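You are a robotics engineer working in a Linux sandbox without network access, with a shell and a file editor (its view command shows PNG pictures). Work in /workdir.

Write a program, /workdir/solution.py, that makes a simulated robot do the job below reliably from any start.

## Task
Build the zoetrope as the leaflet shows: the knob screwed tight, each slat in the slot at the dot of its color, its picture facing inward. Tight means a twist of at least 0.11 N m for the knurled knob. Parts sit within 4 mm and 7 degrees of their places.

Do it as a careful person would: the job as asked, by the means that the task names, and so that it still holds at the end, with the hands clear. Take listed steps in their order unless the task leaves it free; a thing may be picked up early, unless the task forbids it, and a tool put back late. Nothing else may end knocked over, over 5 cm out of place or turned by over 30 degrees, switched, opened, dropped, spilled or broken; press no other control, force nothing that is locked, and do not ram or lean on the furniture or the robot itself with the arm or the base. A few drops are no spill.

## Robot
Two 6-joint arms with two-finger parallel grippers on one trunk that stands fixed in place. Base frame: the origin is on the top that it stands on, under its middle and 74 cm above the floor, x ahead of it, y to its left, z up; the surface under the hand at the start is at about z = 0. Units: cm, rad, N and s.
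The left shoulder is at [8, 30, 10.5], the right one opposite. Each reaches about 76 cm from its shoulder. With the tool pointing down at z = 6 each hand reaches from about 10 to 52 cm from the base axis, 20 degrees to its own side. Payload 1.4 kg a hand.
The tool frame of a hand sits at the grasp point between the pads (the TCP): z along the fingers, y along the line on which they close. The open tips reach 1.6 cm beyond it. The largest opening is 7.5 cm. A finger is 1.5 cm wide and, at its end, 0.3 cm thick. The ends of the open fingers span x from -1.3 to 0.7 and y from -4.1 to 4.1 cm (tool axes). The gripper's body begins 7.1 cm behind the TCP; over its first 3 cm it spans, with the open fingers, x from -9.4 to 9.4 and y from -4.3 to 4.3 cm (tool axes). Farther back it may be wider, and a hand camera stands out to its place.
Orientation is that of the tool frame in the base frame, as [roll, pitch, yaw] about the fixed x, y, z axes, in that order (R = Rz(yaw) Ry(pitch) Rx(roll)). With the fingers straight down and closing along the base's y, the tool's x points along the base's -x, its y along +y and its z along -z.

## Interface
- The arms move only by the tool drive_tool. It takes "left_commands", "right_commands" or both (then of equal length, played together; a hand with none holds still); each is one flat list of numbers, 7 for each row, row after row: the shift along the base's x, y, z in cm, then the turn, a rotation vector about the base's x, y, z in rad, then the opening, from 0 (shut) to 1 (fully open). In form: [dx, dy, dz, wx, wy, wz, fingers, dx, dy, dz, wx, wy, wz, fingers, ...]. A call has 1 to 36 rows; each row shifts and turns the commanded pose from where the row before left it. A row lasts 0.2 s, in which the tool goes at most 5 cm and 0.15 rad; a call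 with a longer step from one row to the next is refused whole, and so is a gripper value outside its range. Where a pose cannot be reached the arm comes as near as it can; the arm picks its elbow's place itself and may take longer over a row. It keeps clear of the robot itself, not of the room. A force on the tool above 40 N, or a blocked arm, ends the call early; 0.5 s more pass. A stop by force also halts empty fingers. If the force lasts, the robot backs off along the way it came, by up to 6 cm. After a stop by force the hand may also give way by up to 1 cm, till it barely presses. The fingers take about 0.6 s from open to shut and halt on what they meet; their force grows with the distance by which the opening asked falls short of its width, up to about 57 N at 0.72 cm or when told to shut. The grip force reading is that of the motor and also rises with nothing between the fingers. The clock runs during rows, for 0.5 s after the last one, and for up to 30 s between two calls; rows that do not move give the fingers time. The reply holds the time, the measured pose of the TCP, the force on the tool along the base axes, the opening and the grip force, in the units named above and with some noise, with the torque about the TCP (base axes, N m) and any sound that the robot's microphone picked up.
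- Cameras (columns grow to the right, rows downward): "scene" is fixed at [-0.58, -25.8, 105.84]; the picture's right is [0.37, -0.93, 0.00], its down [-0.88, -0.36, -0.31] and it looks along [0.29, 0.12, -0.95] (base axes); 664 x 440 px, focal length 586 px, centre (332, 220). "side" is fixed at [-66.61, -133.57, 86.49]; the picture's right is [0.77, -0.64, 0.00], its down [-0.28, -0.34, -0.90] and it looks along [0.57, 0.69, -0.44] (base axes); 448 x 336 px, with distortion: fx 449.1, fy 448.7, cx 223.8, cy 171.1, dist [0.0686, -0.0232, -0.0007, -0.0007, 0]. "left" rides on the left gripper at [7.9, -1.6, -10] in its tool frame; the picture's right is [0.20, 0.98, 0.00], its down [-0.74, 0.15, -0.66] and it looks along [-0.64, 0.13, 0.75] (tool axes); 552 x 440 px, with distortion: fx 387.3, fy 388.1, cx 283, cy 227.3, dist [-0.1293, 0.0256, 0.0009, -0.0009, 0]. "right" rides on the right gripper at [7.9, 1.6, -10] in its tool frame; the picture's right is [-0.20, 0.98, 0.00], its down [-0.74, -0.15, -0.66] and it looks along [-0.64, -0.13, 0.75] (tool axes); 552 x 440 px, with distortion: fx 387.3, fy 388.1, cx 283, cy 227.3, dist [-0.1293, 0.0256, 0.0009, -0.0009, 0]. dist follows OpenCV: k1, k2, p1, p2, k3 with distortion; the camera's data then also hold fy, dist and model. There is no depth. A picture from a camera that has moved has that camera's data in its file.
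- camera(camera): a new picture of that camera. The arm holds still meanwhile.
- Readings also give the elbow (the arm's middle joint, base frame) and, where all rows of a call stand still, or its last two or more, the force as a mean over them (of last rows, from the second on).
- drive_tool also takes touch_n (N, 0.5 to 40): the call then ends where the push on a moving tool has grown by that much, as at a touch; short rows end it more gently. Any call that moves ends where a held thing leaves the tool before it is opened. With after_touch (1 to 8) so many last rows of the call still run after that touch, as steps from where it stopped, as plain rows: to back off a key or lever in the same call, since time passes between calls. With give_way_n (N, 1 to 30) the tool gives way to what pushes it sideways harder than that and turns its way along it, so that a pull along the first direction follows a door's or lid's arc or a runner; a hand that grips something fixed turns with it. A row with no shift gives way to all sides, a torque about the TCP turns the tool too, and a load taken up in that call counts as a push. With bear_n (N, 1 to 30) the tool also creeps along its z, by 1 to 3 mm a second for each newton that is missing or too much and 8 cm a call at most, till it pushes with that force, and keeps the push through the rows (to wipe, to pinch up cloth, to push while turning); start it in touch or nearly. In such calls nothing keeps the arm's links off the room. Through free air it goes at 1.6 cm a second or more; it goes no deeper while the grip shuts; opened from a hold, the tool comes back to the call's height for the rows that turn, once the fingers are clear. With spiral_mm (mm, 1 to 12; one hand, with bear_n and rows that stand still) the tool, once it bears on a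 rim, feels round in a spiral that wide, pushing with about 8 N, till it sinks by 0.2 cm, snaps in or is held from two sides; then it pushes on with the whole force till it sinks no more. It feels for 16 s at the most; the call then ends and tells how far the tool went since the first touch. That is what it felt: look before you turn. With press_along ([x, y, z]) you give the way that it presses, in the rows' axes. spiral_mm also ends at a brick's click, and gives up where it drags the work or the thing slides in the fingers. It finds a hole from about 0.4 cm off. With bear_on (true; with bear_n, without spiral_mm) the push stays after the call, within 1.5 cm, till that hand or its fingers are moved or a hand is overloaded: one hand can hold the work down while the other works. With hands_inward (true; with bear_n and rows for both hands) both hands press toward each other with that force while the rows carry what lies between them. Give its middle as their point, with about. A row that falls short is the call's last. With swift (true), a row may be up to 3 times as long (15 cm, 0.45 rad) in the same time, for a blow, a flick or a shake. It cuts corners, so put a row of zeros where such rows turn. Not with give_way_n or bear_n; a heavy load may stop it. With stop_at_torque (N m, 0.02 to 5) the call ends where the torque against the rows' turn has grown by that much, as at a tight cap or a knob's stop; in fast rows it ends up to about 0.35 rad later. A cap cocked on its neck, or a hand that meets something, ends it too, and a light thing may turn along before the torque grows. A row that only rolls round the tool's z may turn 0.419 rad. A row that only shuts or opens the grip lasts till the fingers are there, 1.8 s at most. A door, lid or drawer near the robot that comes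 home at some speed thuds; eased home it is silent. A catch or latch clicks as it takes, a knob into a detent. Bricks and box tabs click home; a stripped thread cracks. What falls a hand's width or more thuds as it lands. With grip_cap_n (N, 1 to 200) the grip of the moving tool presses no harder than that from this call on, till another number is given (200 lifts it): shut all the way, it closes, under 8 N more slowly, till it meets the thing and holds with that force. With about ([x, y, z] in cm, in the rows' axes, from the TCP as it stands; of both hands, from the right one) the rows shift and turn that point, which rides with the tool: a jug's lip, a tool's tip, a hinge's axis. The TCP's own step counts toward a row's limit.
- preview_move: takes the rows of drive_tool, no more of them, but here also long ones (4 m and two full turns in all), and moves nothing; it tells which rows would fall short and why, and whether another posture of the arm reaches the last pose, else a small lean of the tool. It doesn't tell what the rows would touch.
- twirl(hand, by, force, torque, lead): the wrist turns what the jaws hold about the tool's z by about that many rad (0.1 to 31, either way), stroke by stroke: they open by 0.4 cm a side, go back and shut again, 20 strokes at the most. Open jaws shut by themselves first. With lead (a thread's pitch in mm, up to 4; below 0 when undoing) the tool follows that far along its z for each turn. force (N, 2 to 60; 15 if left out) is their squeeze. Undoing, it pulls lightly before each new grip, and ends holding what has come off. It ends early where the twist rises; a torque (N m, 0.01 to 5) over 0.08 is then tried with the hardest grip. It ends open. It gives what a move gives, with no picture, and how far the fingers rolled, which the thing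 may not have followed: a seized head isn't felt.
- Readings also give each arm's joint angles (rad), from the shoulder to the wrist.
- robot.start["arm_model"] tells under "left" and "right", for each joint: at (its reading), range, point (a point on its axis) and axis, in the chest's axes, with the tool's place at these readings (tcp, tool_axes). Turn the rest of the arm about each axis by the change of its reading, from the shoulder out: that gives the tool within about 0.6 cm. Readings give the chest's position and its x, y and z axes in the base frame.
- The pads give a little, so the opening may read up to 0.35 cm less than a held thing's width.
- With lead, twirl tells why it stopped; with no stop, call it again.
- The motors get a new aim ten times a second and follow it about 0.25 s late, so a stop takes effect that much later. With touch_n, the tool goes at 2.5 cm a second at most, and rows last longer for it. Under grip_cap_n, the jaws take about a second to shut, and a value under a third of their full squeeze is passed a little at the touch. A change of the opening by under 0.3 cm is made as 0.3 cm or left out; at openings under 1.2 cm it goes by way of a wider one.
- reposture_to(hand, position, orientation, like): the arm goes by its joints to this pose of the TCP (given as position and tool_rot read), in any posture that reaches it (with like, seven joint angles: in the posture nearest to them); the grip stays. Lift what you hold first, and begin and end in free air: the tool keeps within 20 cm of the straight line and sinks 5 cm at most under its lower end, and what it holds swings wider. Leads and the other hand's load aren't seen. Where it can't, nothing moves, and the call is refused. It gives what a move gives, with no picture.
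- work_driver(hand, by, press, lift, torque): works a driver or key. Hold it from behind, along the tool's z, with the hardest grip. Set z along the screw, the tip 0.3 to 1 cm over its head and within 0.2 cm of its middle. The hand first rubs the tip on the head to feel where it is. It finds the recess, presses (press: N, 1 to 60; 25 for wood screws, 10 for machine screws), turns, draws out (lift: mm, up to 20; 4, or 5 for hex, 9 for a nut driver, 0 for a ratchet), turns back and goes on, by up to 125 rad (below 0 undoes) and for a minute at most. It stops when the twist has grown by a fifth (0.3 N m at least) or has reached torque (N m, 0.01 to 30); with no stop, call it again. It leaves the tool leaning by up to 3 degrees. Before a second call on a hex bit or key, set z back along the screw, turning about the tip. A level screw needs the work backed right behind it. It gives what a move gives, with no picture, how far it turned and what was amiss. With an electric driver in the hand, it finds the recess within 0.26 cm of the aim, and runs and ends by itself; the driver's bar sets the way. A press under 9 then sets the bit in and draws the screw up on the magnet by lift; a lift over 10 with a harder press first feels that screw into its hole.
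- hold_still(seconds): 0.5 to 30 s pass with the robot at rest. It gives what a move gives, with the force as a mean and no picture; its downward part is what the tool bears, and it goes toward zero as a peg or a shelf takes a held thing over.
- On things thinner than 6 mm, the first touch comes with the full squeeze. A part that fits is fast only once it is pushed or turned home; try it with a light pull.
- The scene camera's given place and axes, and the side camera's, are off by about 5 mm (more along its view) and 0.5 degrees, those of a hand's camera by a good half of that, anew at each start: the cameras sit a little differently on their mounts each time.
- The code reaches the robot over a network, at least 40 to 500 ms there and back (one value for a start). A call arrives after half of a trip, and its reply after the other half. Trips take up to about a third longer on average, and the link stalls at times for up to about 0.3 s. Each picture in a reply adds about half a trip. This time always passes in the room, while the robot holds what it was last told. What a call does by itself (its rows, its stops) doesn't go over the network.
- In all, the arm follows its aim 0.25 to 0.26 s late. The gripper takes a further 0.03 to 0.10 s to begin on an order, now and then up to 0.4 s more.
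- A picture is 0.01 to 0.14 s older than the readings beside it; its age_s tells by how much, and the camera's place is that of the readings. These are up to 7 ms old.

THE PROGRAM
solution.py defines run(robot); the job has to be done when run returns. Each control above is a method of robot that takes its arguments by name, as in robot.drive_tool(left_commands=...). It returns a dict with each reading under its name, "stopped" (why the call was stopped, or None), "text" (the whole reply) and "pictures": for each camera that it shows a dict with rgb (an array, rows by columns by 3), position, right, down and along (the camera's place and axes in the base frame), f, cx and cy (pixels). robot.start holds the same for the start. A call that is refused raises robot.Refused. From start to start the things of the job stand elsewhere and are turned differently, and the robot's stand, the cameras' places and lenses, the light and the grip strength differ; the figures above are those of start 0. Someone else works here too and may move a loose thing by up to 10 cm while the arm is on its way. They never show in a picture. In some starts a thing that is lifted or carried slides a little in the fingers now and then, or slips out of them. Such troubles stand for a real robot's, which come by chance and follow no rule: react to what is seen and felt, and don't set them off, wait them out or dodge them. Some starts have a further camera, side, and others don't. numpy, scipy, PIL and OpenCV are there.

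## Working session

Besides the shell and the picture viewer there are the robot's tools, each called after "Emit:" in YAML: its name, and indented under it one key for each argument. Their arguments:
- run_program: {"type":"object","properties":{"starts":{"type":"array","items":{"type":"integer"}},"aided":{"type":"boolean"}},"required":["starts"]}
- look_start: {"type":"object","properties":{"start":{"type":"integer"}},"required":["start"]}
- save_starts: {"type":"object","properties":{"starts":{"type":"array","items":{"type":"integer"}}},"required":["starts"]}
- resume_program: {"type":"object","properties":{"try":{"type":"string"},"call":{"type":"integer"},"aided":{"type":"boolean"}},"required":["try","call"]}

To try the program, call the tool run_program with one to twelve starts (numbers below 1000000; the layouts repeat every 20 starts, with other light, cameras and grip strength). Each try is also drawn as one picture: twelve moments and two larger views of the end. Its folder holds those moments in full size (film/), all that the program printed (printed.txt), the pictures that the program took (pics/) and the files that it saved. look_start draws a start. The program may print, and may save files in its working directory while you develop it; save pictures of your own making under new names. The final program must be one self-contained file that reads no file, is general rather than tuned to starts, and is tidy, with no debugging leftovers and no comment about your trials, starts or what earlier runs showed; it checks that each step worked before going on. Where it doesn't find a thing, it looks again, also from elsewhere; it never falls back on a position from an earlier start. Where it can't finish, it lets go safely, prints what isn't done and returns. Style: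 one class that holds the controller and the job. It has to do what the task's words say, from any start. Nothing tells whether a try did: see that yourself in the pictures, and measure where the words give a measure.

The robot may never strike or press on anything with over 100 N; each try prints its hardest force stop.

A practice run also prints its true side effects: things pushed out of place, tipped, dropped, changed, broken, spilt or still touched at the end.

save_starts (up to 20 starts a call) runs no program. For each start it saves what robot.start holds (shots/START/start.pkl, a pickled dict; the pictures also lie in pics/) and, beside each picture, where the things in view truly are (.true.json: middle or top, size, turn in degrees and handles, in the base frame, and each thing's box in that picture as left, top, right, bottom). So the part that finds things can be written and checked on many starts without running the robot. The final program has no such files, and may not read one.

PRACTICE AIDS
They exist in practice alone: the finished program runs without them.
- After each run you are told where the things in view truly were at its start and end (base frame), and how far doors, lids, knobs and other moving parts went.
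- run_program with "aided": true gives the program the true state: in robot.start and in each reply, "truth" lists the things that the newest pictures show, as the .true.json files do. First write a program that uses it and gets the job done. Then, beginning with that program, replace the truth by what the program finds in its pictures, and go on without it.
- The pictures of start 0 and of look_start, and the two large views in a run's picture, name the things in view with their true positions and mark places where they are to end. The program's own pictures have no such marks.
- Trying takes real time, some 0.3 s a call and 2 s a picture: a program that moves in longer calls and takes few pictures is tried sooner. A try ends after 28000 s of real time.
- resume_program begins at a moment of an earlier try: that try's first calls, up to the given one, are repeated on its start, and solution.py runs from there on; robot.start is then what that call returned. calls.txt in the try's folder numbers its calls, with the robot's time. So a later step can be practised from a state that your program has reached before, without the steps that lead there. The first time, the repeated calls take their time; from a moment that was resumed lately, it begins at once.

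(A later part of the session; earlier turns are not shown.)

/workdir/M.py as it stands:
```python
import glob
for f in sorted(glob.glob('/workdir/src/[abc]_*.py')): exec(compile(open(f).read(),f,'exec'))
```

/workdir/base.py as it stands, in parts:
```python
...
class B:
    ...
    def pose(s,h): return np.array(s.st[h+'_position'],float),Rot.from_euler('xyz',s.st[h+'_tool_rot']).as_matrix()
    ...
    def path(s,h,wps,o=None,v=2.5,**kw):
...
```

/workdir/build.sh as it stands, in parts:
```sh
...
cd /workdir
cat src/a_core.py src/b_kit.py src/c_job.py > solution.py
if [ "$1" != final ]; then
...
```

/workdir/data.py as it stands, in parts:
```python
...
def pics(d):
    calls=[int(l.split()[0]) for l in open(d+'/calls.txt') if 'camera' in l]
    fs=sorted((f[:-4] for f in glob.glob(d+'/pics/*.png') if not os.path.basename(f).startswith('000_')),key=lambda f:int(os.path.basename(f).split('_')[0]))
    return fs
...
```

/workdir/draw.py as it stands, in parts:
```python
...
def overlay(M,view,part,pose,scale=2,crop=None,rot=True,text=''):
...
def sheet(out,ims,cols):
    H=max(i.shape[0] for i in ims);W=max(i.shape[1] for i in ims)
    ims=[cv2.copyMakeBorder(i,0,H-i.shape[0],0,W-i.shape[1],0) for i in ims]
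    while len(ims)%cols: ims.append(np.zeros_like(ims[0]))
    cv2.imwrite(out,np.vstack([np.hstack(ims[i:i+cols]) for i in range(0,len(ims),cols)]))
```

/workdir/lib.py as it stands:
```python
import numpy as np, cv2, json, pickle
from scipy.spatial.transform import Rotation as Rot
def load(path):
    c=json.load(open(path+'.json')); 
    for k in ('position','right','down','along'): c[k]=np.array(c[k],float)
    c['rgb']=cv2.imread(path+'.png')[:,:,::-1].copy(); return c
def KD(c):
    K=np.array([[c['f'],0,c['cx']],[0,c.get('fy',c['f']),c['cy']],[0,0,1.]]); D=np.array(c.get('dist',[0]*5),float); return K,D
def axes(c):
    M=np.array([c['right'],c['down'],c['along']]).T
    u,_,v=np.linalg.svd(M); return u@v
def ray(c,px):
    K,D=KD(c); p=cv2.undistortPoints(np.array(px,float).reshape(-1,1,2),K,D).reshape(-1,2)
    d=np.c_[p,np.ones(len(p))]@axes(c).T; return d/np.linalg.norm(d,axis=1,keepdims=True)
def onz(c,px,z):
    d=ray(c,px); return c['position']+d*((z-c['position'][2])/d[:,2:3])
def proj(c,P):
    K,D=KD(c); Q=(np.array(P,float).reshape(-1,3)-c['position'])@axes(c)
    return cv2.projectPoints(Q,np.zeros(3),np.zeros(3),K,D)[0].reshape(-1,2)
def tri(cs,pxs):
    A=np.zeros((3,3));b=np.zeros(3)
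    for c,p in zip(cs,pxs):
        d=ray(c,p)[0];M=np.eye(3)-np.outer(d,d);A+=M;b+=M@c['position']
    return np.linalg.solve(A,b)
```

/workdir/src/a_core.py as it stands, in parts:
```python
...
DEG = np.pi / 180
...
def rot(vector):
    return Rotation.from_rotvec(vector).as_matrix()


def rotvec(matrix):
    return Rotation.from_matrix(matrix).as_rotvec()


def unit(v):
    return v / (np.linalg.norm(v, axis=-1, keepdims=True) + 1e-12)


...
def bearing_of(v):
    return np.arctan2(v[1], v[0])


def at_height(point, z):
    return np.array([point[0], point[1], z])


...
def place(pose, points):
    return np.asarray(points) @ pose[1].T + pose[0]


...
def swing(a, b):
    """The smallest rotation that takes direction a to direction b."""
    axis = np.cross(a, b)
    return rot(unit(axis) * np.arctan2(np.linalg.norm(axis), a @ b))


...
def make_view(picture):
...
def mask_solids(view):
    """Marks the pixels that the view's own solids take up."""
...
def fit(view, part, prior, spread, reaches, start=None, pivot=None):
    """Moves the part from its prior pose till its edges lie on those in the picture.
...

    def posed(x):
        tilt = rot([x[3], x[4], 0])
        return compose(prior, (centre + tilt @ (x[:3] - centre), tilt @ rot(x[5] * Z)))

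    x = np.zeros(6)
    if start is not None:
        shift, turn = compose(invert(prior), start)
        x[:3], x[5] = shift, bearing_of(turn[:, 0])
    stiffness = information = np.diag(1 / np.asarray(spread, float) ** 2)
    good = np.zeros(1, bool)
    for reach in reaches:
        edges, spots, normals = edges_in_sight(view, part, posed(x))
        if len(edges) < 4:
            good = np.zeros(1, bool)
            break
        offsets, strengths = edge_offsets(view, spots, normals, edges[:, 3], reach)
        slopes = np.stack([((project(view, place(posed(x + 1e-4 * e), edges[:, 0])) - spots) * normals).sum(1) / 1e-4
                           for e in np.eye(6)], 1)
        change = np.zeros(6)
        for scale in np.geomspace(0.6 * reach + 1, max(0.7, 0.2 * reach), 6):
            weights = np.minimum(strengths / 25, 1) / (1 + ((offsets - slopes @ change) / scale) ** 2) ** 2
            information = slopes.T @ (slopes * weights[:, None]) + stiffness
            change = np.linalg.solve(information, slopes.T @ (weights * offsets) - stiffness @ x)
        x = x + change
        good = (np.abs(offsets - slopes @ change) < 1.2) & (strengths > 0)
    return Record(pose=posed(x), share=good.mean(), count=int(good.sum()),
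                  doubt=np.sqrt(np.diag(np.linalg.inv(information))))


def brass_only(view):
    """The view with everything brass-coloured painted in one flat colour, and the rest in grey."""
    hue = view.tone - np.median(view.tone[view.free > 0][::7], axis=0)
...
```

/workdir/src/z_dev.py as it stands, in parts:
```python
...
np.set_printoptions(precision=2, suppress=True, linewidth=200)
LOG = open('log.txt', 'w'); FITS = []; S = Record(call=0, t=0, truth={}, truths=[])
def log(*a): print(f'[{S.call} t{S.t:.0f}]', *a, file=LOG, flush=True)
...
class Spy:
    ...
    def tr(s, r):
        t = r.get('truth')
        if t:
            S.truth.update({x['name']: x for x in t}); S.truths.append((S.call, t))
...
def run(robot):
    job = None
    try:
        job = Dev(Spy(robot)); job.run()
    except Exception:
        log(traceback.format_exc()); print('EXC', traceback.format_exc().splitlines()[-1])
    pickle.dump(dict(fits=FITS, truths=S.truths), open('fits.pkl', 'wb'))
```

```bash
cd /workdir && cut -c1-230 runs/009_start0/log.txt
```

```text
[0 t0] ===== finding the slats
[1 t3]  l travel<park<prepare 12 d [-9.79 16.21  5.48] p [29.97, 46.0, 18.96] F [0.5, 0.9, 1.2] o 7.5   
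[2 t3]     fit 0 pic 2 calibrate<prepare<f p [-0.06  0.12  0.06] d [-0.06  0.12  0.06] [-0.   0.1 -0. ] share 1.00 62
[3 t6]  r travel<park<prepare 12 d [ -9.71 -16.22   5.87] p [29.95, -45.95, 19.01] F [0.5, -0.4, -0.7] o 7.5   
[4 t6]     fit 1 pic 4 calibrate<prepare<f p [ 0.24 -0.07  0.18] d [ 0.24 -0.07  0.18] [ 0.2  0.1 -0.1] share 0.97 59
[6 t12]  l travel<confirmed<find 22 d [ -1.59 -25.19   0.44] p [28.35, 20.76, 19.48] F [-0.8, 0.1, -0.7] o 7.5   
[7 t12]     fit 2 pic 7 sight<sight<confirmed p [28.77 14.36 -0.1 ] d [ 0.38 -0.44 -0.5 ] [ 1.6 -5.9 -0. ] share 0.49 35
[7 t12]     fit 3 pic 7 sight<sight<confirmed p [29.15 16.44 -0.09] d [ 0.06 -0.81 -0.49] [ 1.  -3.1 -2.8] share 0.47 24
[7 t12]   sight slat tray False [28.39 14.8   0.4 ] yaw 0.0 err [0. 0. 0.] 0.00 tool [28.25 20.74 19.48]
[8 t14]  l travel<confirmed<find 5 d [ 6.89  0.06 -0.08] p [35.36, 20.88, 19.34] F [1.4, -0.3, 1.6] o 7.5   
[9 t14]     fit 4 pic 9 sight<sight<confirmed p [35.11 16.46  0.43] d [-0.03  1.66  0.03] [ 2.2 -0.7  6. ] share 0.44 25
[9 t14]     fit 5 pic 9 sight<sight<confirmed p [36.27 17.11  1.79] d [0.43 1.26 1.39] [-3.6 -1.3  0.6] share 0.48 23
[9 t14]   sight slat tray False [35.14 14.8   0.4 ] yaw 0.0 err [0. 0. 0.] 0.00 tool [35.29 20.85 19.33]
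[11 t17]  l travel<confirmed<find 12 d [-18.97 -12.41   0.07] p [16.37, 8.63, 19.41] F [-0.6, 0.0, 0.2] o 7.5   
[12 t17]     fit 6 pic 12 sight<sight<confirmed p [16.19  2.25  0.57] d [-0.56 -0.16  0.17] [-0.3  0.4 -2.2] share 0.15 8
[12 t17]     fit 7 pic 12 sight<sight<confirmed p [13.64  6.89  2.44] d [0.4  2.34 2.04] [-1.   4.   1.5] share 0.31 14
[12 t17]   sight slat tray False [16.74  2.45  0.4 ] yaw 4.0 err [0. 0. 0.] 0.00 tool [16.3  8.6 19.4]
[13 t20]  l travel<confirmed<find 10 d [12.03 13.94 -0.  ] p [28.31, 22.43, 19.34] F [0.5, -0.3, -0.5] o 7.5   
[14 t20]     fit 8 pic 14 sight<sight<confirmed p [29.12 15.37 -0.07] d [ 0.3  -1.2  -0.47] [ 1.9  1.1 -4. ] share 0.94 48
[14 t20]   sight slat tray True [29.5  14.73  0.4 ] yaw 0.0 err [-1.9 -1.1  0. ] 0.21 tool [28.23 22.4  19.52]
[15 t25]  l travel<park<prepare 21 d [ 1.76 23.6  -0.52] p [30.03, 45.89, 18.8] F [-0.6, 0.3, -0.3] o 7.5   
[15 t25] ===== placing the foot
[17 t29]  r travel<confirmed<find 15 d [-6.37 28.76 -6.02] p [23.62, -17.39, 12.93] F [-1.0, -0.1, 0.0] o 7.5   
[18 t29]     fit 9 pic 18 sight<sight<confirmed p [ 25.37 -17.17  -0.11] d [-0.22  0.08 -0.11] [-0.2 -0.5 -0. ] share 0.27 55
[18 t29]     fit 10 pic 18 sight<sight<confirmed p [ 20.56 -20.36  -0.48] d [-1.53  0.39 -0.48] [ 0.8 -0.6  0. ] share 0.37 61
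[18 t29]   sight foot False [ 25.59 -17.25   0.  ] yaw 0.0 err [0. 0. 0.] 0.00 tool [ 23.62 -17.38  12.95]
[19 t32]  r travel<confirmed<find 10 d [ -7.96 -13.02   0.05] p [15.66, -30.32, 13.09] F [-0.2, -0.7, 0.5] o 7.5   
[20 t32]     fit 11 pic 20 sight<sight<confirmed p [ 16.81 -30.72   0.43] d [-0.28  1.08  0.43] [-3.8  1.1 -0. ] share 0.35 68
[20 t32]     fit 12 pic 20 sight<sight<confirmed p [ 20.77 -33.75  -1.52] d [ 0.18 -0.9  -1.52] [9.2 4.1 0. ] share 0.40 84
[20 t32]   sight foot False [ 17.09 -31.8    0.  ] yaw 0.0 err [0. 0. 0.] 0.00 tool [ 15.58 -30.38  13.13]
[22 t34]  r travel<confirmed<find 9 d [ 11.93 -10.22  -0.13] p [27.51, -40.49, 12.92] F [-0.6, 0.8, -0.5] o 7.5   
[23 t34]     fit 13 pic 23 sight<sight<confirmed p [ 28.8  -42.65  -1.27] d [ 0.41 -0.25 -1.27] [3.7 3.1 0. ] share 0.34 74
[23 t34]     fit 14 pic 23 sight<sight<confirmed p [ 31.18 -43.9    0.3 ] d [0.69 0.25 0.3 ] [-3.2 -9.5 -0. ] share 0.44 94
[23 t34]   sight foot False [ 28.39 -42.4    0.  ] yaw 0.0 err [0. 0. 0.] 0.00 tool [ 27.38 -40.54  12.95]
[24 t38]  r travel<confirmed<find 14 d [-10.54  20.62   0.05] p [16.91, -19.9, 13.09] F [0.4, 0.1, -0.6] o 7.5   
[25 t38]     fit 15 pic 25 sight<sight<confirmed p [ 18.05 -19.84  -0.11] d [-0.79 -0.04 -0.11] [-0.3  2.4  0. ] share 0.90 179
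[25 t38]   sight foot True [ 18.6  -19.76   0.  ] yaw 0.0 err [ 0.3 -2.4  0. ] 0.05 tool [ 16.91 -19.92  13.16]
[26 t39]  r travel<confirmed<find 1 d [-0.31  0.01 -0.16] p [16.79, -19.88, 12.81] F [-1.0, -0.7, -0.2] o 4.0   
[27 t39]     fit 16 pic 27 sight<sight<confirmed p [ 18.54 -19.79   0.06] d [-0.05 -0.02  0.06] [ 0.   0.6 -0. ] share 0.81 165
[27 t39]   sight foot True [ 18.67 -19.79   0.  ] yaw -0.0 err [ 0.3 -2.9  0. ] -0.02 tool [ 16.8  -19.91  12.8 ]
[28 t40]  r home_in<pick<place_foot 1 d [ 1.87  0.12 -1.1 ] p [18.53, -19.82, 11.63] F [-0.9, -0.5, -0.8] o 4.0   
[29 t40]     fit 17 pic 29 sight<sight<home_in p [ 18.59 -19.7    0.02] d [-0.08  0.09  0.02] [ 0.1 -0.1 -0. ] share 0.88 164
[29 t40]   sight foot True [ 18.56 -19.73   0.  ] yaw -0.0 err [ 0.2 -2.8  0. ] -0.04 tool [ 18.51 -19.84  11.62]
[30 t43]  r home_in<pick<place_foot 3 d [ 0.05  0.1  -5.62] p [18.7, -19.73, 6.15] F [0.1, 0.6, 1.2] o 4.0 {'touch_n': 12}  
[31 t43]     fit 18 pic 31 sight<sight<home_in p [ 18.49 -19.71  -0.  ] d [-0.07  0.02 -0.  ] [-0.1 -0.3 -0. ] share 0.92 172
[31 t43]   sight foot True [ 18.45 -19.7    0.  ] yaw -0.0 err [ 0.2 -2.5  0. ] -0.04 tool [ 18.69 -19.75   6.13]
[32 t44]  r home_in<pick<place_foot 1 d [-0.24  0.04 -0.13] p [18.46, -19.64, 6.03] F [-0.3, 1.3, 0.1] o 4.0 {'touch_n': 12}  
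[33 t44]     fit 19 pic 33 sight<sight<home_in p [ 18.45 -19.63   0.  ] d [-0.    0.08  0.  ] [-0.  -0.1 -0. ] share 0.89 167
[33 t44]   sight foot True [ 18.44 -19.62   0.  ] yaw -0.0 err [ 0.3 -2.4  0. ] -0.04 tool [ 18.46 -19.64   6.01]
[34 t45]  r fingers<grasp<pick 3 d [0. 0. 0.] p [18.43, -19.64, 5.98] F [0.3, 0.0, 1.7] o 0.75   
[35 t46]  r place_foot<f<<module> 4 d [0.  0.  1.8] p [18.95, -19.61, 7.2] F [-0.2, 0.3, -14.3] o 0.75   
[36 t49]  r place_foot<f<<module> 11 d [ 1.05 12.61  0.08] p [20.15, -6.99, 7.26] F [-1.4, -2.2, -14.9] o 0.75   
[37 t51]  r place_foot<f<<module> 4 d [-0.15 -0.01 -1.48] p [20.13, -6.99, 6.14] F [-0.9, 0.6, -2.1] o 0.77   
[38 t52]  r fingers<place_foot<f 3 d [0. 0. 0.] p [19.5, -6.94, 6.35] F [1.2, 0.5, 0.3] o 3.96   
[39 t53]  r rise<place_foot<f 3 d [0.   0.   6.69] p [19.46, -7.02, 12.87] F [0.2, -0.6, 0.2] o 3.96   
[40 t55]  r travel<confirmed<find 4 d [-1.17 -0.77  0.17] p [18.23, -7.71, 13.2] F [-1.1, -0.6, -0.8] o 3.96   
[41 t55]     fit 20 pic 41 sight<sight<confirmed p [20.43 -7.04  0.17] d [ 0.3  -0.05  0.17] [-1.   2.3 -0. ] share 0.80 171
[41 t55]   sight foot True [20.95 -6.83  0.  ] yaw -0.0 err [ 1.2 -4.7 -0. ] -0.32 tool [18.24 -7.69 12.91]
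[41 t55] ===== mounting the bearing
[43 t60]  r travel<confirmed<find 17 d [ 13.43 -32.6    0.09] p [31.57, -40.24, 13.15] F [-0.7, 1.0, -1.1] o 3.96   
[44 t60]     fit 21 pic 44 sight<sight<confirmed p [ 33.38 -42.79  -0.22] d [ 0.69 -0.79 -1.19] [-10.6 -10.3   2.8] share 0.45 212
[44 t60]     fit 22 pic 44 sight<sight<confirmed p [ 33.79 -42.88   0.58] d [ 0.12 -0.17 -0.39] [ 2.4 -2.2  2.7] share 0.95 446
[44 t60]   sight disc True [ 33.28 -43.35   0.97] yaw -3.3 err [-1.  -2.3  0.1] 0.05 tool [ 31.46 -40.28  13.22]
[46 t63]  r travel<confirmed<find 8 d [-12.07  -4.32  -0.22] p [19.67, -44.64, 12.93] F [-0.3, -0.4, -0.1] o 4.77   
[47 t63]     fit 23 pic 47 sight<sight<confirmed p [ 20.06 -47.39   0.53] d [ 0.52 -0.79  0.13] [-0.1  0.1 -0. ] share 0.54 35
[47 t63]     fit 24 pic 47 sight<sight<confirmed p [ 20.07 -47.22   0.76] d [ 0.53 -0.62  0.36] [ 0.   0.1 -0. ] share 0.82 53
[47 t63]   sight bearing True [ 20.07 -47.22   0.76] yaw 0.0 err [-1.  -2.3  0.1] 0.05 tool [ 19.5  -44.69  13.02]
[48 t64]  r home_in<pick<mount_bearing 4 d [ 0.57 -2.53 -8.22] p [20.15, -47.15, 4.82] F [1.2, -1.6, 1.4] o 4.77   
[49 t64]     fit 25 pic 49 sight<sight<home_in p [ 19.85 -47.28   0.75] d [-0.22 -0.07 -0.01] [-0.3  0.1  0. ] share 0.54 35
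[49 t64]     fit 26 pic 49 sight<sight<home_in p [ 19.88 -47.1    1.04] d [-0.2   0.12  0.28] [-0.1 -0.4 -0. ] share 0.77 50
[49 t64]   sight bearing True [ 19.88 -47.1    1.04] yaw 0.0 err [-1.  -2.3  0.1] 0.05 tool [ 19.92 -47.13   4.83]
[50 t66]  r home_in<pick<mount_bearing 2 d [-0.04  0.03 -2.53] p [20.15, -47.18, 2.39] F [-0.5, 0.6, -0.3] o 4.77 {'touch_n': 12}  
[51 t66]     fit 27 pic 51 sight<sight<home_in p [ 19.84 -47.35   0.83] d [-0.03 -0.25 -0.21] [-0.5  0.1  0. ] share 0.52 34
[51 t66]     fit 28 pic 51 sight<sight<home_in p [ 19.89 -47.17   1.08] d [ 0.01 -0.07  0.03] [-0.4 -0.3  0. ] share 0.77 50
[51 t66]   sight bearing True [ 19.89 -47.17   1.08] yaw 0.0 err [-1.  -2.3  0.1] 0.05 tool [ 19.96 -47.21   2.42]
[52 t68]  r fingers<grasp<pick 3 d [0. 0. 0.] p [20.11, -47.13, 2.39] F [0.0, 0.7, 0.6] o 2.48   
[53 t69]  r rise<mount_bearing<f 2 d [0.   0.   2.56] p [20.15, -47.14, 4.74] F [1.1, 0.4, -1.7] o 2.48   
[54 t69]     fit 29 pic 54 held_pose<mount_bearing<f p [ 20.   -47.34   3.3 ] d [ 0.25 -0.11 -0.15] [-0.7 -0.   0. ] share 0.37 23
[54 t69]     fit 30 pic 54 held_pose<mount_bearing<f p [ 20.03 -47.2    3.51] d [0.28 0.03 0.07] [-1.1  0.9 -0. ] share 0.73 45
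[55 t74]  r travel<line_up<mount_bearing 24 d [ 1.01 40.28  7.55] p [21.03, -6.81, 12.57] F [0.6, -0.1, 0.2] o 2.48   
[56 t74]     fit 31 pic 56 held_pose<mount_bearing<f p [21.13 -6.72 10.67] d [-0.05 -0.13 -0.28] [-0.2  0.1  0. ] share 0.33 21
[56 t74]     fit 32 pic 56 held_pose<mount_bearing<f p [21.16 -6.7  10.62] d [-0.03 -0.15 -0.32] [-0.6 -0.4  0. ] share 0.56 36
[56 t74]     fit 33 pic 56 sight<sight<mount_bearing p [20.65 -6.76 -0.14] d [-0.3   0.06 -0.14] [ 0.5 -2.  -0. ] share 0.91 153
[56 t74]   sight foot True [20.21 -6.87  0.  ] yaw -0.0 err [ 0.7 -2.7 -0. ] -0.19 tool [21.03 -6.79 12.36]
[57 t75]  r mount_bearing<f<<module> 1 d [-0.93 -0.16 -1.15] p [20.15, -7.05, 11.2] F [1.0, 0.4, 0.7] o 2.48   
[58 t75]     fit 34 pic 58 held_pose<mount_bearing<f p [20.26 -6.91  9.41] d [-0.01  0.    0.04] [-0.6 -0.2  0. ] share 0.36 23
[58 t75]     fit 35 pic 58 held_pose<mount_bearing<f p [20.26 -6.9   9.39] d [ 0.01 -0.    0.02] [-0.7  0.  -0. ] share 0.58 36
[58 t75]     fit 36 pic 58 sight<sight<mount_bearing p [20.31 -6.85 -0.01] d [ 0.1   0.02 -0.01] [ 0.2 -0.5  0. ] share 0.94 136
[58 t75]   sight foot True [20.21 -6.88  0.  ] yaw -0.0 err [ 0.6 -2.1 -0. ] -0.18 tool [20.17 -7.   11.01]
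[59 t77]  r lower<mount_bearing<f 13 d [ 0.    0.   -6.41] p [19.96, -7.05, 10.67] F [-0.3, -2.3, 0.1] o 2.48 {'touch_n': 8} ["stopped in row 3 (right hand): the force on the tool changed by as much as was asked; the commanded pos
[60 t94]  r lower<mount_bearing<f 2 d [0. 0. 0.] p [20.04, -7.09, 10.32] F [1.1, 2.0, 11.8] o 2.37 {'bear_n': 8, 'spiral_mm': 6} ['the right tool went since the first touch: [0.03, 0.02, -0.29]'] 
[61 t95]  r lower<mount_bearing<f 12 d [ 0.    0.   -5.54] p [20.0, -7.03, 10.37] F [0.0, -1.4, 1.6] o 2.37 {'touch_n': 8} ["stopped in row 2 (right hand): the force on the tool changed by as much as was asked; the commanded pose 
[62 t112]  r lower<mount_bearing<f 2 d [0. 0. 0.] p [20.05, -7.18, 10.1] F [1.1, 3.4, 8.5] o 2.37 {'bear_n': 8, 'spiral_mm': 6} ['the right tool went since the first touch: [-0.05, -0.01, -0.25]'] 
[63 t113]  r lower<mount_bearing<f 11 d [ 0.    0.   -5.32] p [19.97, -7.09, 10.11] F [-2.5, -1.7, 0.7] o 2.37 {'touch_n': 8} ["stopped in row 2 (right hand): the force on the tool changed by as much as was asked; the commanded po
[64 t130]  r lower<mount_bearing<f 2 d [0. 0. 0.] p [20.03, -7.07, 9.85] F [2.0, 3.9, 9.2] o 2.37 {'bear_n': 8, 'spiral_mm': 6} ['the right tool went since the first touch: [0.0, 0.01, -0.23]'] 
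[64 t130] Traceback (most recent call last):
  File "solution.py", line 1145, in run
    job = Dev(Spy(robot)); job.run()
                           ~~~~~~~^^
  File "solution.py", line 1083, in run
    step()
    ~~~~^^
  File "solution.py", line 1135, in f
    log('=====', name); step(); LOG.flush()
                        ~~~~^^
  File "solution.py", line 893, in mount_bearing
    self.lower(grip, foot, COLLAR_TOP, 2.5)
    ~~~~~~~~~~^^^^^^^^^^^^^^^^^^^^^^^^^^^^^
  File "solution.py", line 873, in lower
    raise Mishap("a part doesn't go onto the spindle")
<run_path>.Mishap: a part doesn't go onto the spindle
```

```bash
cd /workdir && cat > fv.py <<'EOF'
"""fv.py RUN fit,fit,.. [scale] [cols] [crop]"""
import sys,glob,pickle,os
import M
from M import *
from lib import load
from draw import overlay,sheet
np.set_printoptions(precision=2,suppress=True,linewidth=200)
def rundir(r): return r if os.path.isdir(str(r)) else sorted(glob.glob(f'/workdir/runs/{r}*'))[0]
class Run:
    def __init__(s,r):
        s.d=rundir(r); D=pickle.load(open(s.d+'/fits.pkl','rb')); s.fits=D['fits']; s.truths=D['truths']; s.D=D
        s.pics={int(os.path.basename(f).split('_')[0]):f[:-4] for f in glob.glob(s.d+'/pics/*.png')}
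        s.off=D.get('offset',0)
    def view(s,i,mask=True):
        f=s.fits[i]; v=make_view(load(s.pics[f['call']+s.off])); vars(v).update(f['view'])
        if mask and v.solids: mask_solids(v)
        return v
    def truth(s,call):
        T={}
        for c,t in s.truths:
            if c<=call: T.update({x['name']:x for x in t})
        return T
if __name__=='__main__':
    R=Run(sys.argv[1]); sc=float(sys.argv[3]) if len(sys.argv)>3 else 1.5; cols=int(sys.argv[4]) if len(sys.argv)>4 else 2
    crop=tuple(map(int,sys.argv[5].split('x'))) if len(sys.argv)>5 else None
    sheet('v/a.png',[overlay(M,R.view(int(i)),R.fits[int(i)]['part'],R.fits[int(i)]['result'].pose,sc,crop,text=f'fit {i}') for i in sys.argv[2].split(',')],cols)
EOF
ls runs/009_start0/pics/*.png | head -8; python3 fv.py 009 2,8,20,15 1.5 2
```

```text
runs/009_start0/pics/000_left.png
runs/009_start0/pics/000_right.png
runs/009_start0/pics/000_scene.png
runs/009_start0/pics/000_side.png
runs/009_start0/pics/002_left.png
runs/009_start0/pics/005_right.png
runs/009_start0/pics/006_scene.png
runs/009_start0/pics/009_left.pngTraceback (most recent call last):
  File "/workdir/fv.py", line 26, in <module>
    sheet('v/a.png',[overlay(M,R.view(int(i)),R.fits[int(i)]['part'],R.fits[int(i)]['result'].pose,sc,crop,text=f'fit {i}') for i in sys.argv[2].split(',')],cols)
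                               ~~~~~~^^^^^^^^
  File "/workdir/fv.py", line 15, in view
    f=s.fits[i]; v=make_view(load(s.pics[f['call']+s.off])); vars(v).update(f['view'])
                                  ~~~~~~^^^^^^^^^^^^^^^^^
KeyError: 7
```

View /workdir/v/a.png

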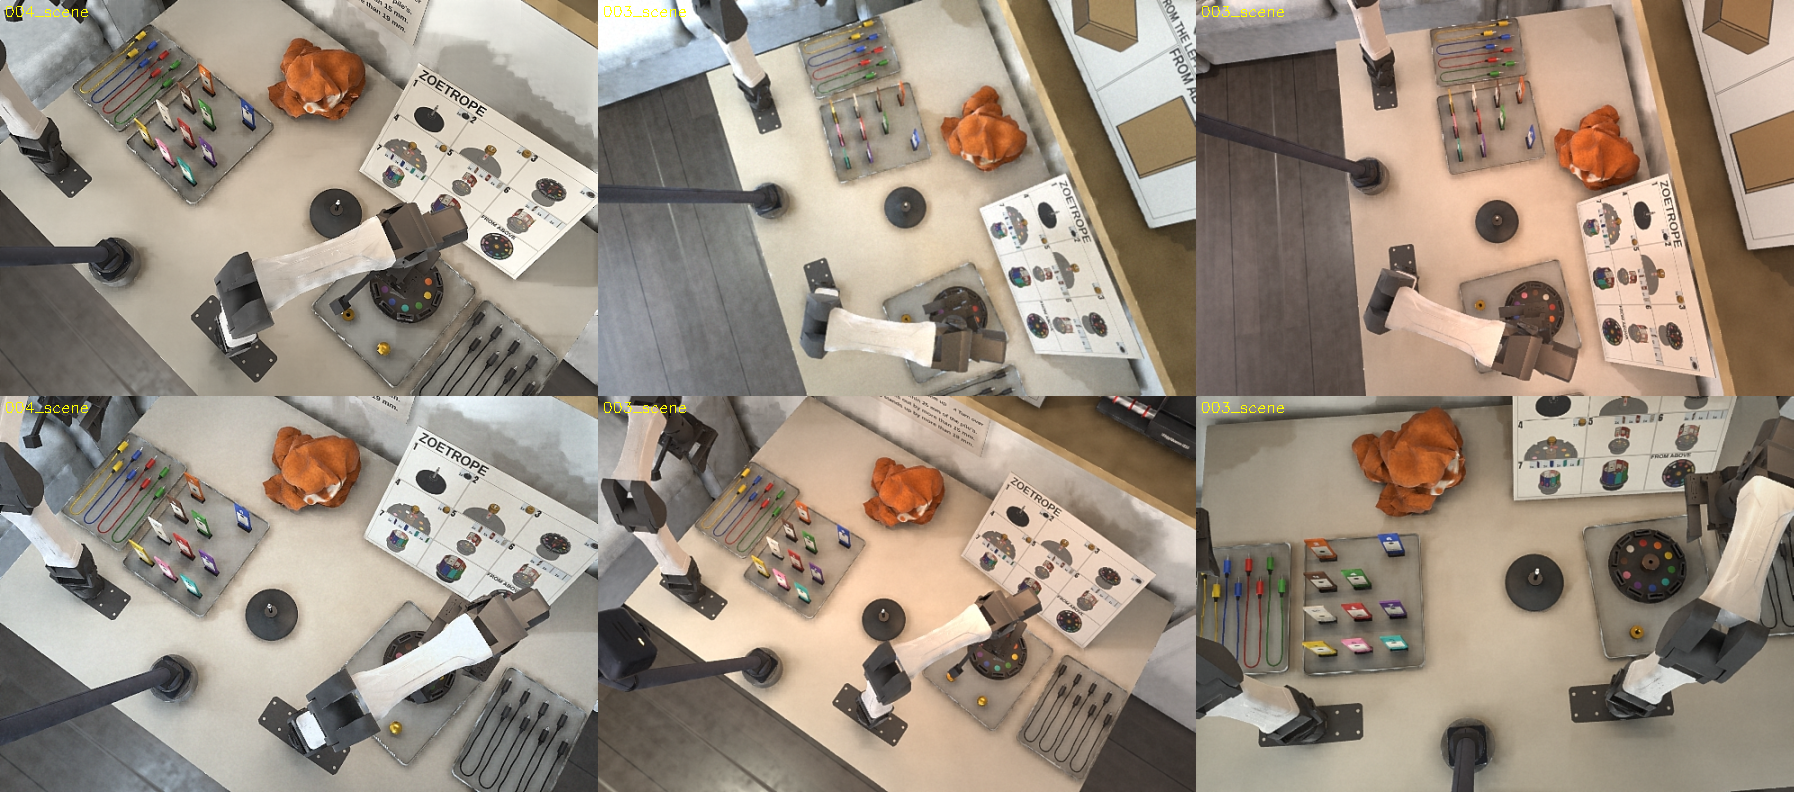

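```bash
cd /workdir && head -12 runs/009_start0/calls.txt | cut -c1-150; python3 - <<'EOF'
s=open('/workdir/fv.py').read()
s=s.replace("""s.pics={int(os.path.basename(f).split('_')[0]):f[:-4] for f in glob.glob(s.d+'/pics/*.png')}""",
"""fs=sorted((f[:-4] for f in glob.glob(s.d+'/pics/*.png') if not os.path.basename(f).startswith('000_')),key=lambda f:int(os.path.basename(f).split('_')[0]))
        calls=D.get('shots') or [int(l.split()[0]) for l in open(s.d+'/calls.txt') if 'camera' in l]; s.pics=dict(zip(calls[::-1],fs[::-1]))""")
open('/workdir/fv.py','w').write(s)
s=open('/workdir/src/z_dev.py').read()
s=s.replace("truths=[])","truths=[], shots=[])").replace("s.tr(r)\n            if 't'","s.tr(r)\n            if n == 'camera': S.shots.append(S.call)\n            if 't'").replace("truths=S.truths)","truths=S.truths, shots=S.shots)")
open('/workdir/src/z_dev.py','w').write(s)
EOF
python3 fv.py 009 2,8,20,15 1.5 2 && echo ok
```

```text
1 3.0 s drive_tool
2 3.1 s camera
3 6.4 s drive_tool
4 6.5 s camera
5 6.8 s camera
6 12.1 s drive_tool
7 12.2 s camera
8 13.8 s drive_tool
9 13.9 s camera
10 14.1 s camera
11 17.3 s drive_tool
12 17.4 s camera
ok
```

View /workdir/v/a.png

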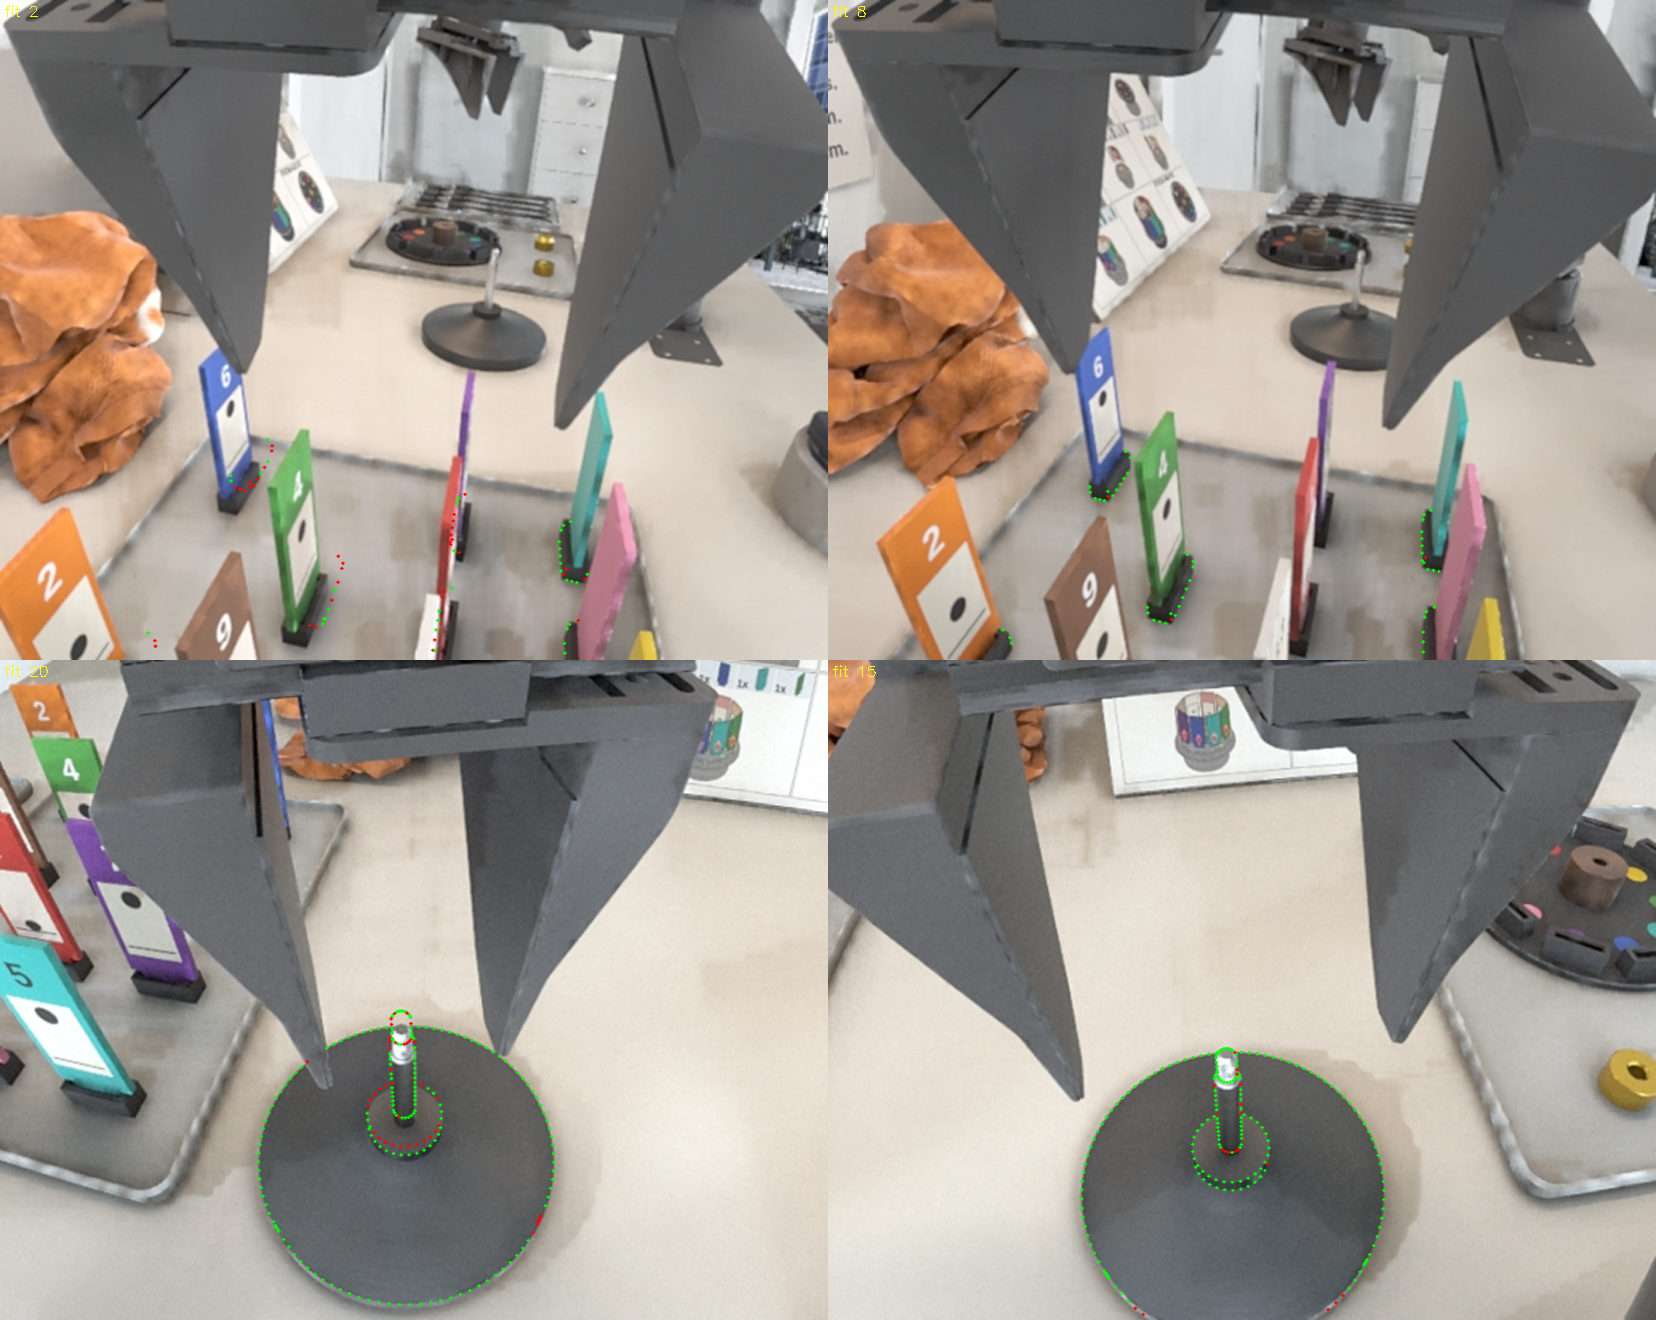

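```bash
cd /workdir && python3 - <<'EOF'
s=open('src/a_core.py').read()
s=s.replace('''        x[:3], x[5] = shift, bearing_of(turn[:, 0])
''','''        tilt = swing(Z, turn[:, 2])
        x = np.r_[centre + tilt.T @ (shift - centre), rotvec(tilt)[:2], bearing_of((tilt.T @ turn)[:, 0])]
''')
s=s.replace('''    good = np.zeros(1, bool)
    for reach in reaches:''','''    good = weights = np.zeros(1)
    for reach in reaches:''')
s=s.replace('''            good = np.zeros(1, bool)
            break''','''            good = weights = np.zeros(1)
            break''')
s=s.replace('''count=int(good.sum()),
                  doubt=np.sqrt(np.diag(np.linalg.inv(information))))''','''count=int(good.sum()),
                  merit=weights.sum() - 0.5 * x @ stiffness @ x, doubt=np.sqrt(np.diag(np.linalg.inv(information))))


def best(results):
    return max(results, key=lambda result: result.merit)''')
open('src/a_core.py','w').write(s)
EOF
cat > t_foot2.py <<'EOF'
from fv import *
import time
R=Run('009')
for i in (15,16,17,18,19,20,33,36):
    f=R.fits[i]; v=R.view(i); t=time.time(); r=fit(v,f['part'],f['prior'],f['spread'],f['reaches'],pivot=f['pivot'])
    ahead=unit(at_height(r.pose[0]-v.eye,0)); side=np.cross(Z,ahead); out=[]
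    for w in [a*side for a in(-.05,-.035,-.018,0,.018,.035,.05)]+[a*ahead for a in (-.03,.03)]:
        q=fit(v,f['part'],f['prior'],f['spread'],(4,3,2,2),(r.pose[0],rot(w)@r.pose[1]),f['pivot']); out.append(q)
    print(i,round(r.merit),[f'{q.merit:.0f}:{rotvec(q.pose[1])@side/DEG:.1f}' for q in out],round(time.time()-t,2),best(out).doubt,place(best(out).pose,9.2*Z))
EOF
python3 t_foot2.py; grep -h -E "(bearing|knob) shut" runs/007_start*/printed.txt | cut -c1-200
```

```text
15 137 ['94:1.0', '93:1.0', '137:2.3', '137:2.3', '137:2.3', '137:2.3', '137:2.3', '137:2.3', '137:2.3'] 0.11 [0.03 0.02 0.03 0.   0.   0.1 ] [ 18.43 -19.79   9.08]
16 106 ['97:-1.3', '94:-1.3', '132:0.1', '131:0.1', '132:0.1', '131:0.2', '94:2.4', '132:0.1', '132:0.1'] 0.11 [0.03 0.02 0.03 0.   0.   0.1 ] [ 18.56 -19.78   9.25]
17 125 ['112:-0.7', '121:-0.6', '124:-0.5', '125:-0.1', '125:-0.1', '125:-0.1', '82:1.8', '126:-0.1', '124:-0.5'] 0.11 [0.02 0.01 0.02 0.   0.   0.1 ] [ 18.57 -19.73   9.22]
18 125 ['69:-1.9', '83:-1.1', '125:-0.3', '125:-0.3', '125:-0.3', '125:-0.3', '94:0.1', '118:-0.4', '99:-0.6'] 0.1 [0.01 0.01 0.01 0.   0.   0.1 ] [ 18.44 -19.7    9.2 ]
19 126 ['69:-1.7', '83:-1.1', '127:-0.1', '126:-0.1', '126:-0.1', '126:-0.1', '103:0.1', '88:-0.1', '85:-0.4'] 0.1 [0.01 0.   0.01 0.   0.   0.1 ] [ 18.43 -19.62   9.2 ]
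20 98 ['134:-0.1', '134:-0.1', '124:-0.0', '98:2.5', '98:2.5', '96:2.7', '95:2.7', '96:2.7', '98:2.4'] 0.11 [0.03 0.02 0.03 0.   0.   0.1 ] [20.32 -7.02  9.32]
33 104 ['104:-2.5', '105:-2.5', '103:-2.5', '104:-2.5', '103:-2.1', '104:-2.1', '79:-0.2', '105:-2.5', '103:-2.5'] 0.1 [0.03 0.02 0.03 0.   0.   0.1 ] [20.27 -6.84  9.02]
36 101 ['101:-0.6', '101:-0.6', '101:-0.6', '101:-0.6', '101:-0.6', '101:-0.6', '101:-0.6', '101:-0.6', '101:-0.6'] 0.1 [0.04 0.02 0.03 0.   0.   0.1 ] [20.22 -6.88  9.19]
  ## brass bearing shut t 13.0 rel [-0.13  0.62  1.21] tilt 0 yaw 86.0 c [25.8, -44.3, 1.1] o 2.47 51.2 None []
  ## knurled knob shut t 61.2 rel [-0.04  0.77  0.81] tilt 1 yaw 88.0 c [25.4, -54.3, 1.5] o 2.5 51.5 None []
  ## brass bearing shut t 11.7 rel [-0.03  0.02  1.15] tilt 0 yaw 94.0 c [25.0, -43.6, 1.1] o 2.48 54.7 None []
  ## knurled knob shut t 57.3 rel [-0.    0.12  0.76] tilt 1 yaw 94.0 c [25.6, -53.5, 1.5] o 2.48 54.7 None []
  ## brass bearing shut t 12.2 rel [0.04 0.08 1.16] tilt 0 yaw 95.0 c [25.4, -38.9, 1.1] o 2.48 51.8 None []
  ## knurled knob shut t 57.7 rel [-0.07  0.31  0.75] tilt 0 yaw 96.0 c [26.3, -48.6, 1.5] o 2.48 51.9 None []
  ## brass bearing shut t 12.5 rel [-0.01  0.06  4.32] tilt 0 yaw 79.0 c [20.0, -35.6, 1.1] o 0.0 41.0 None []
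  ## knurled knob shut t 54.5 rel [0.05 0.31 0.77] tilt 0 yaw 77.0 c [18.0, -45.1, 1.5] o 2.44 57.8 None []
  ## brass bearing shut t 11.6 rel [0.03 0.09 1.16] tilt 0 yaw 84.0 c [26.0, -42.4, 1.1] o 2.48 50.5 None []
  ## knurled knob shut t 55.7 rel [-0.05  0.19  0.73] tilt 0 yaw 84.0 c [24.9, -52.2, 1.5] o 2.48 50.7 None []
  ## brass bearing shut t 12.9 rel [-0.04 -0.11  6.01] tilt 0 yaw 93.0 c [19.0, -34.6, 1.1] o 0.0 41.9 None []
  ## knurled knob shut t 55.6 rel [ 0.09 -0.21  0.66] tilt 0 yaw 93.0 c [19.5, -44.7, 1.5] o 2.49 54.9 None []
```

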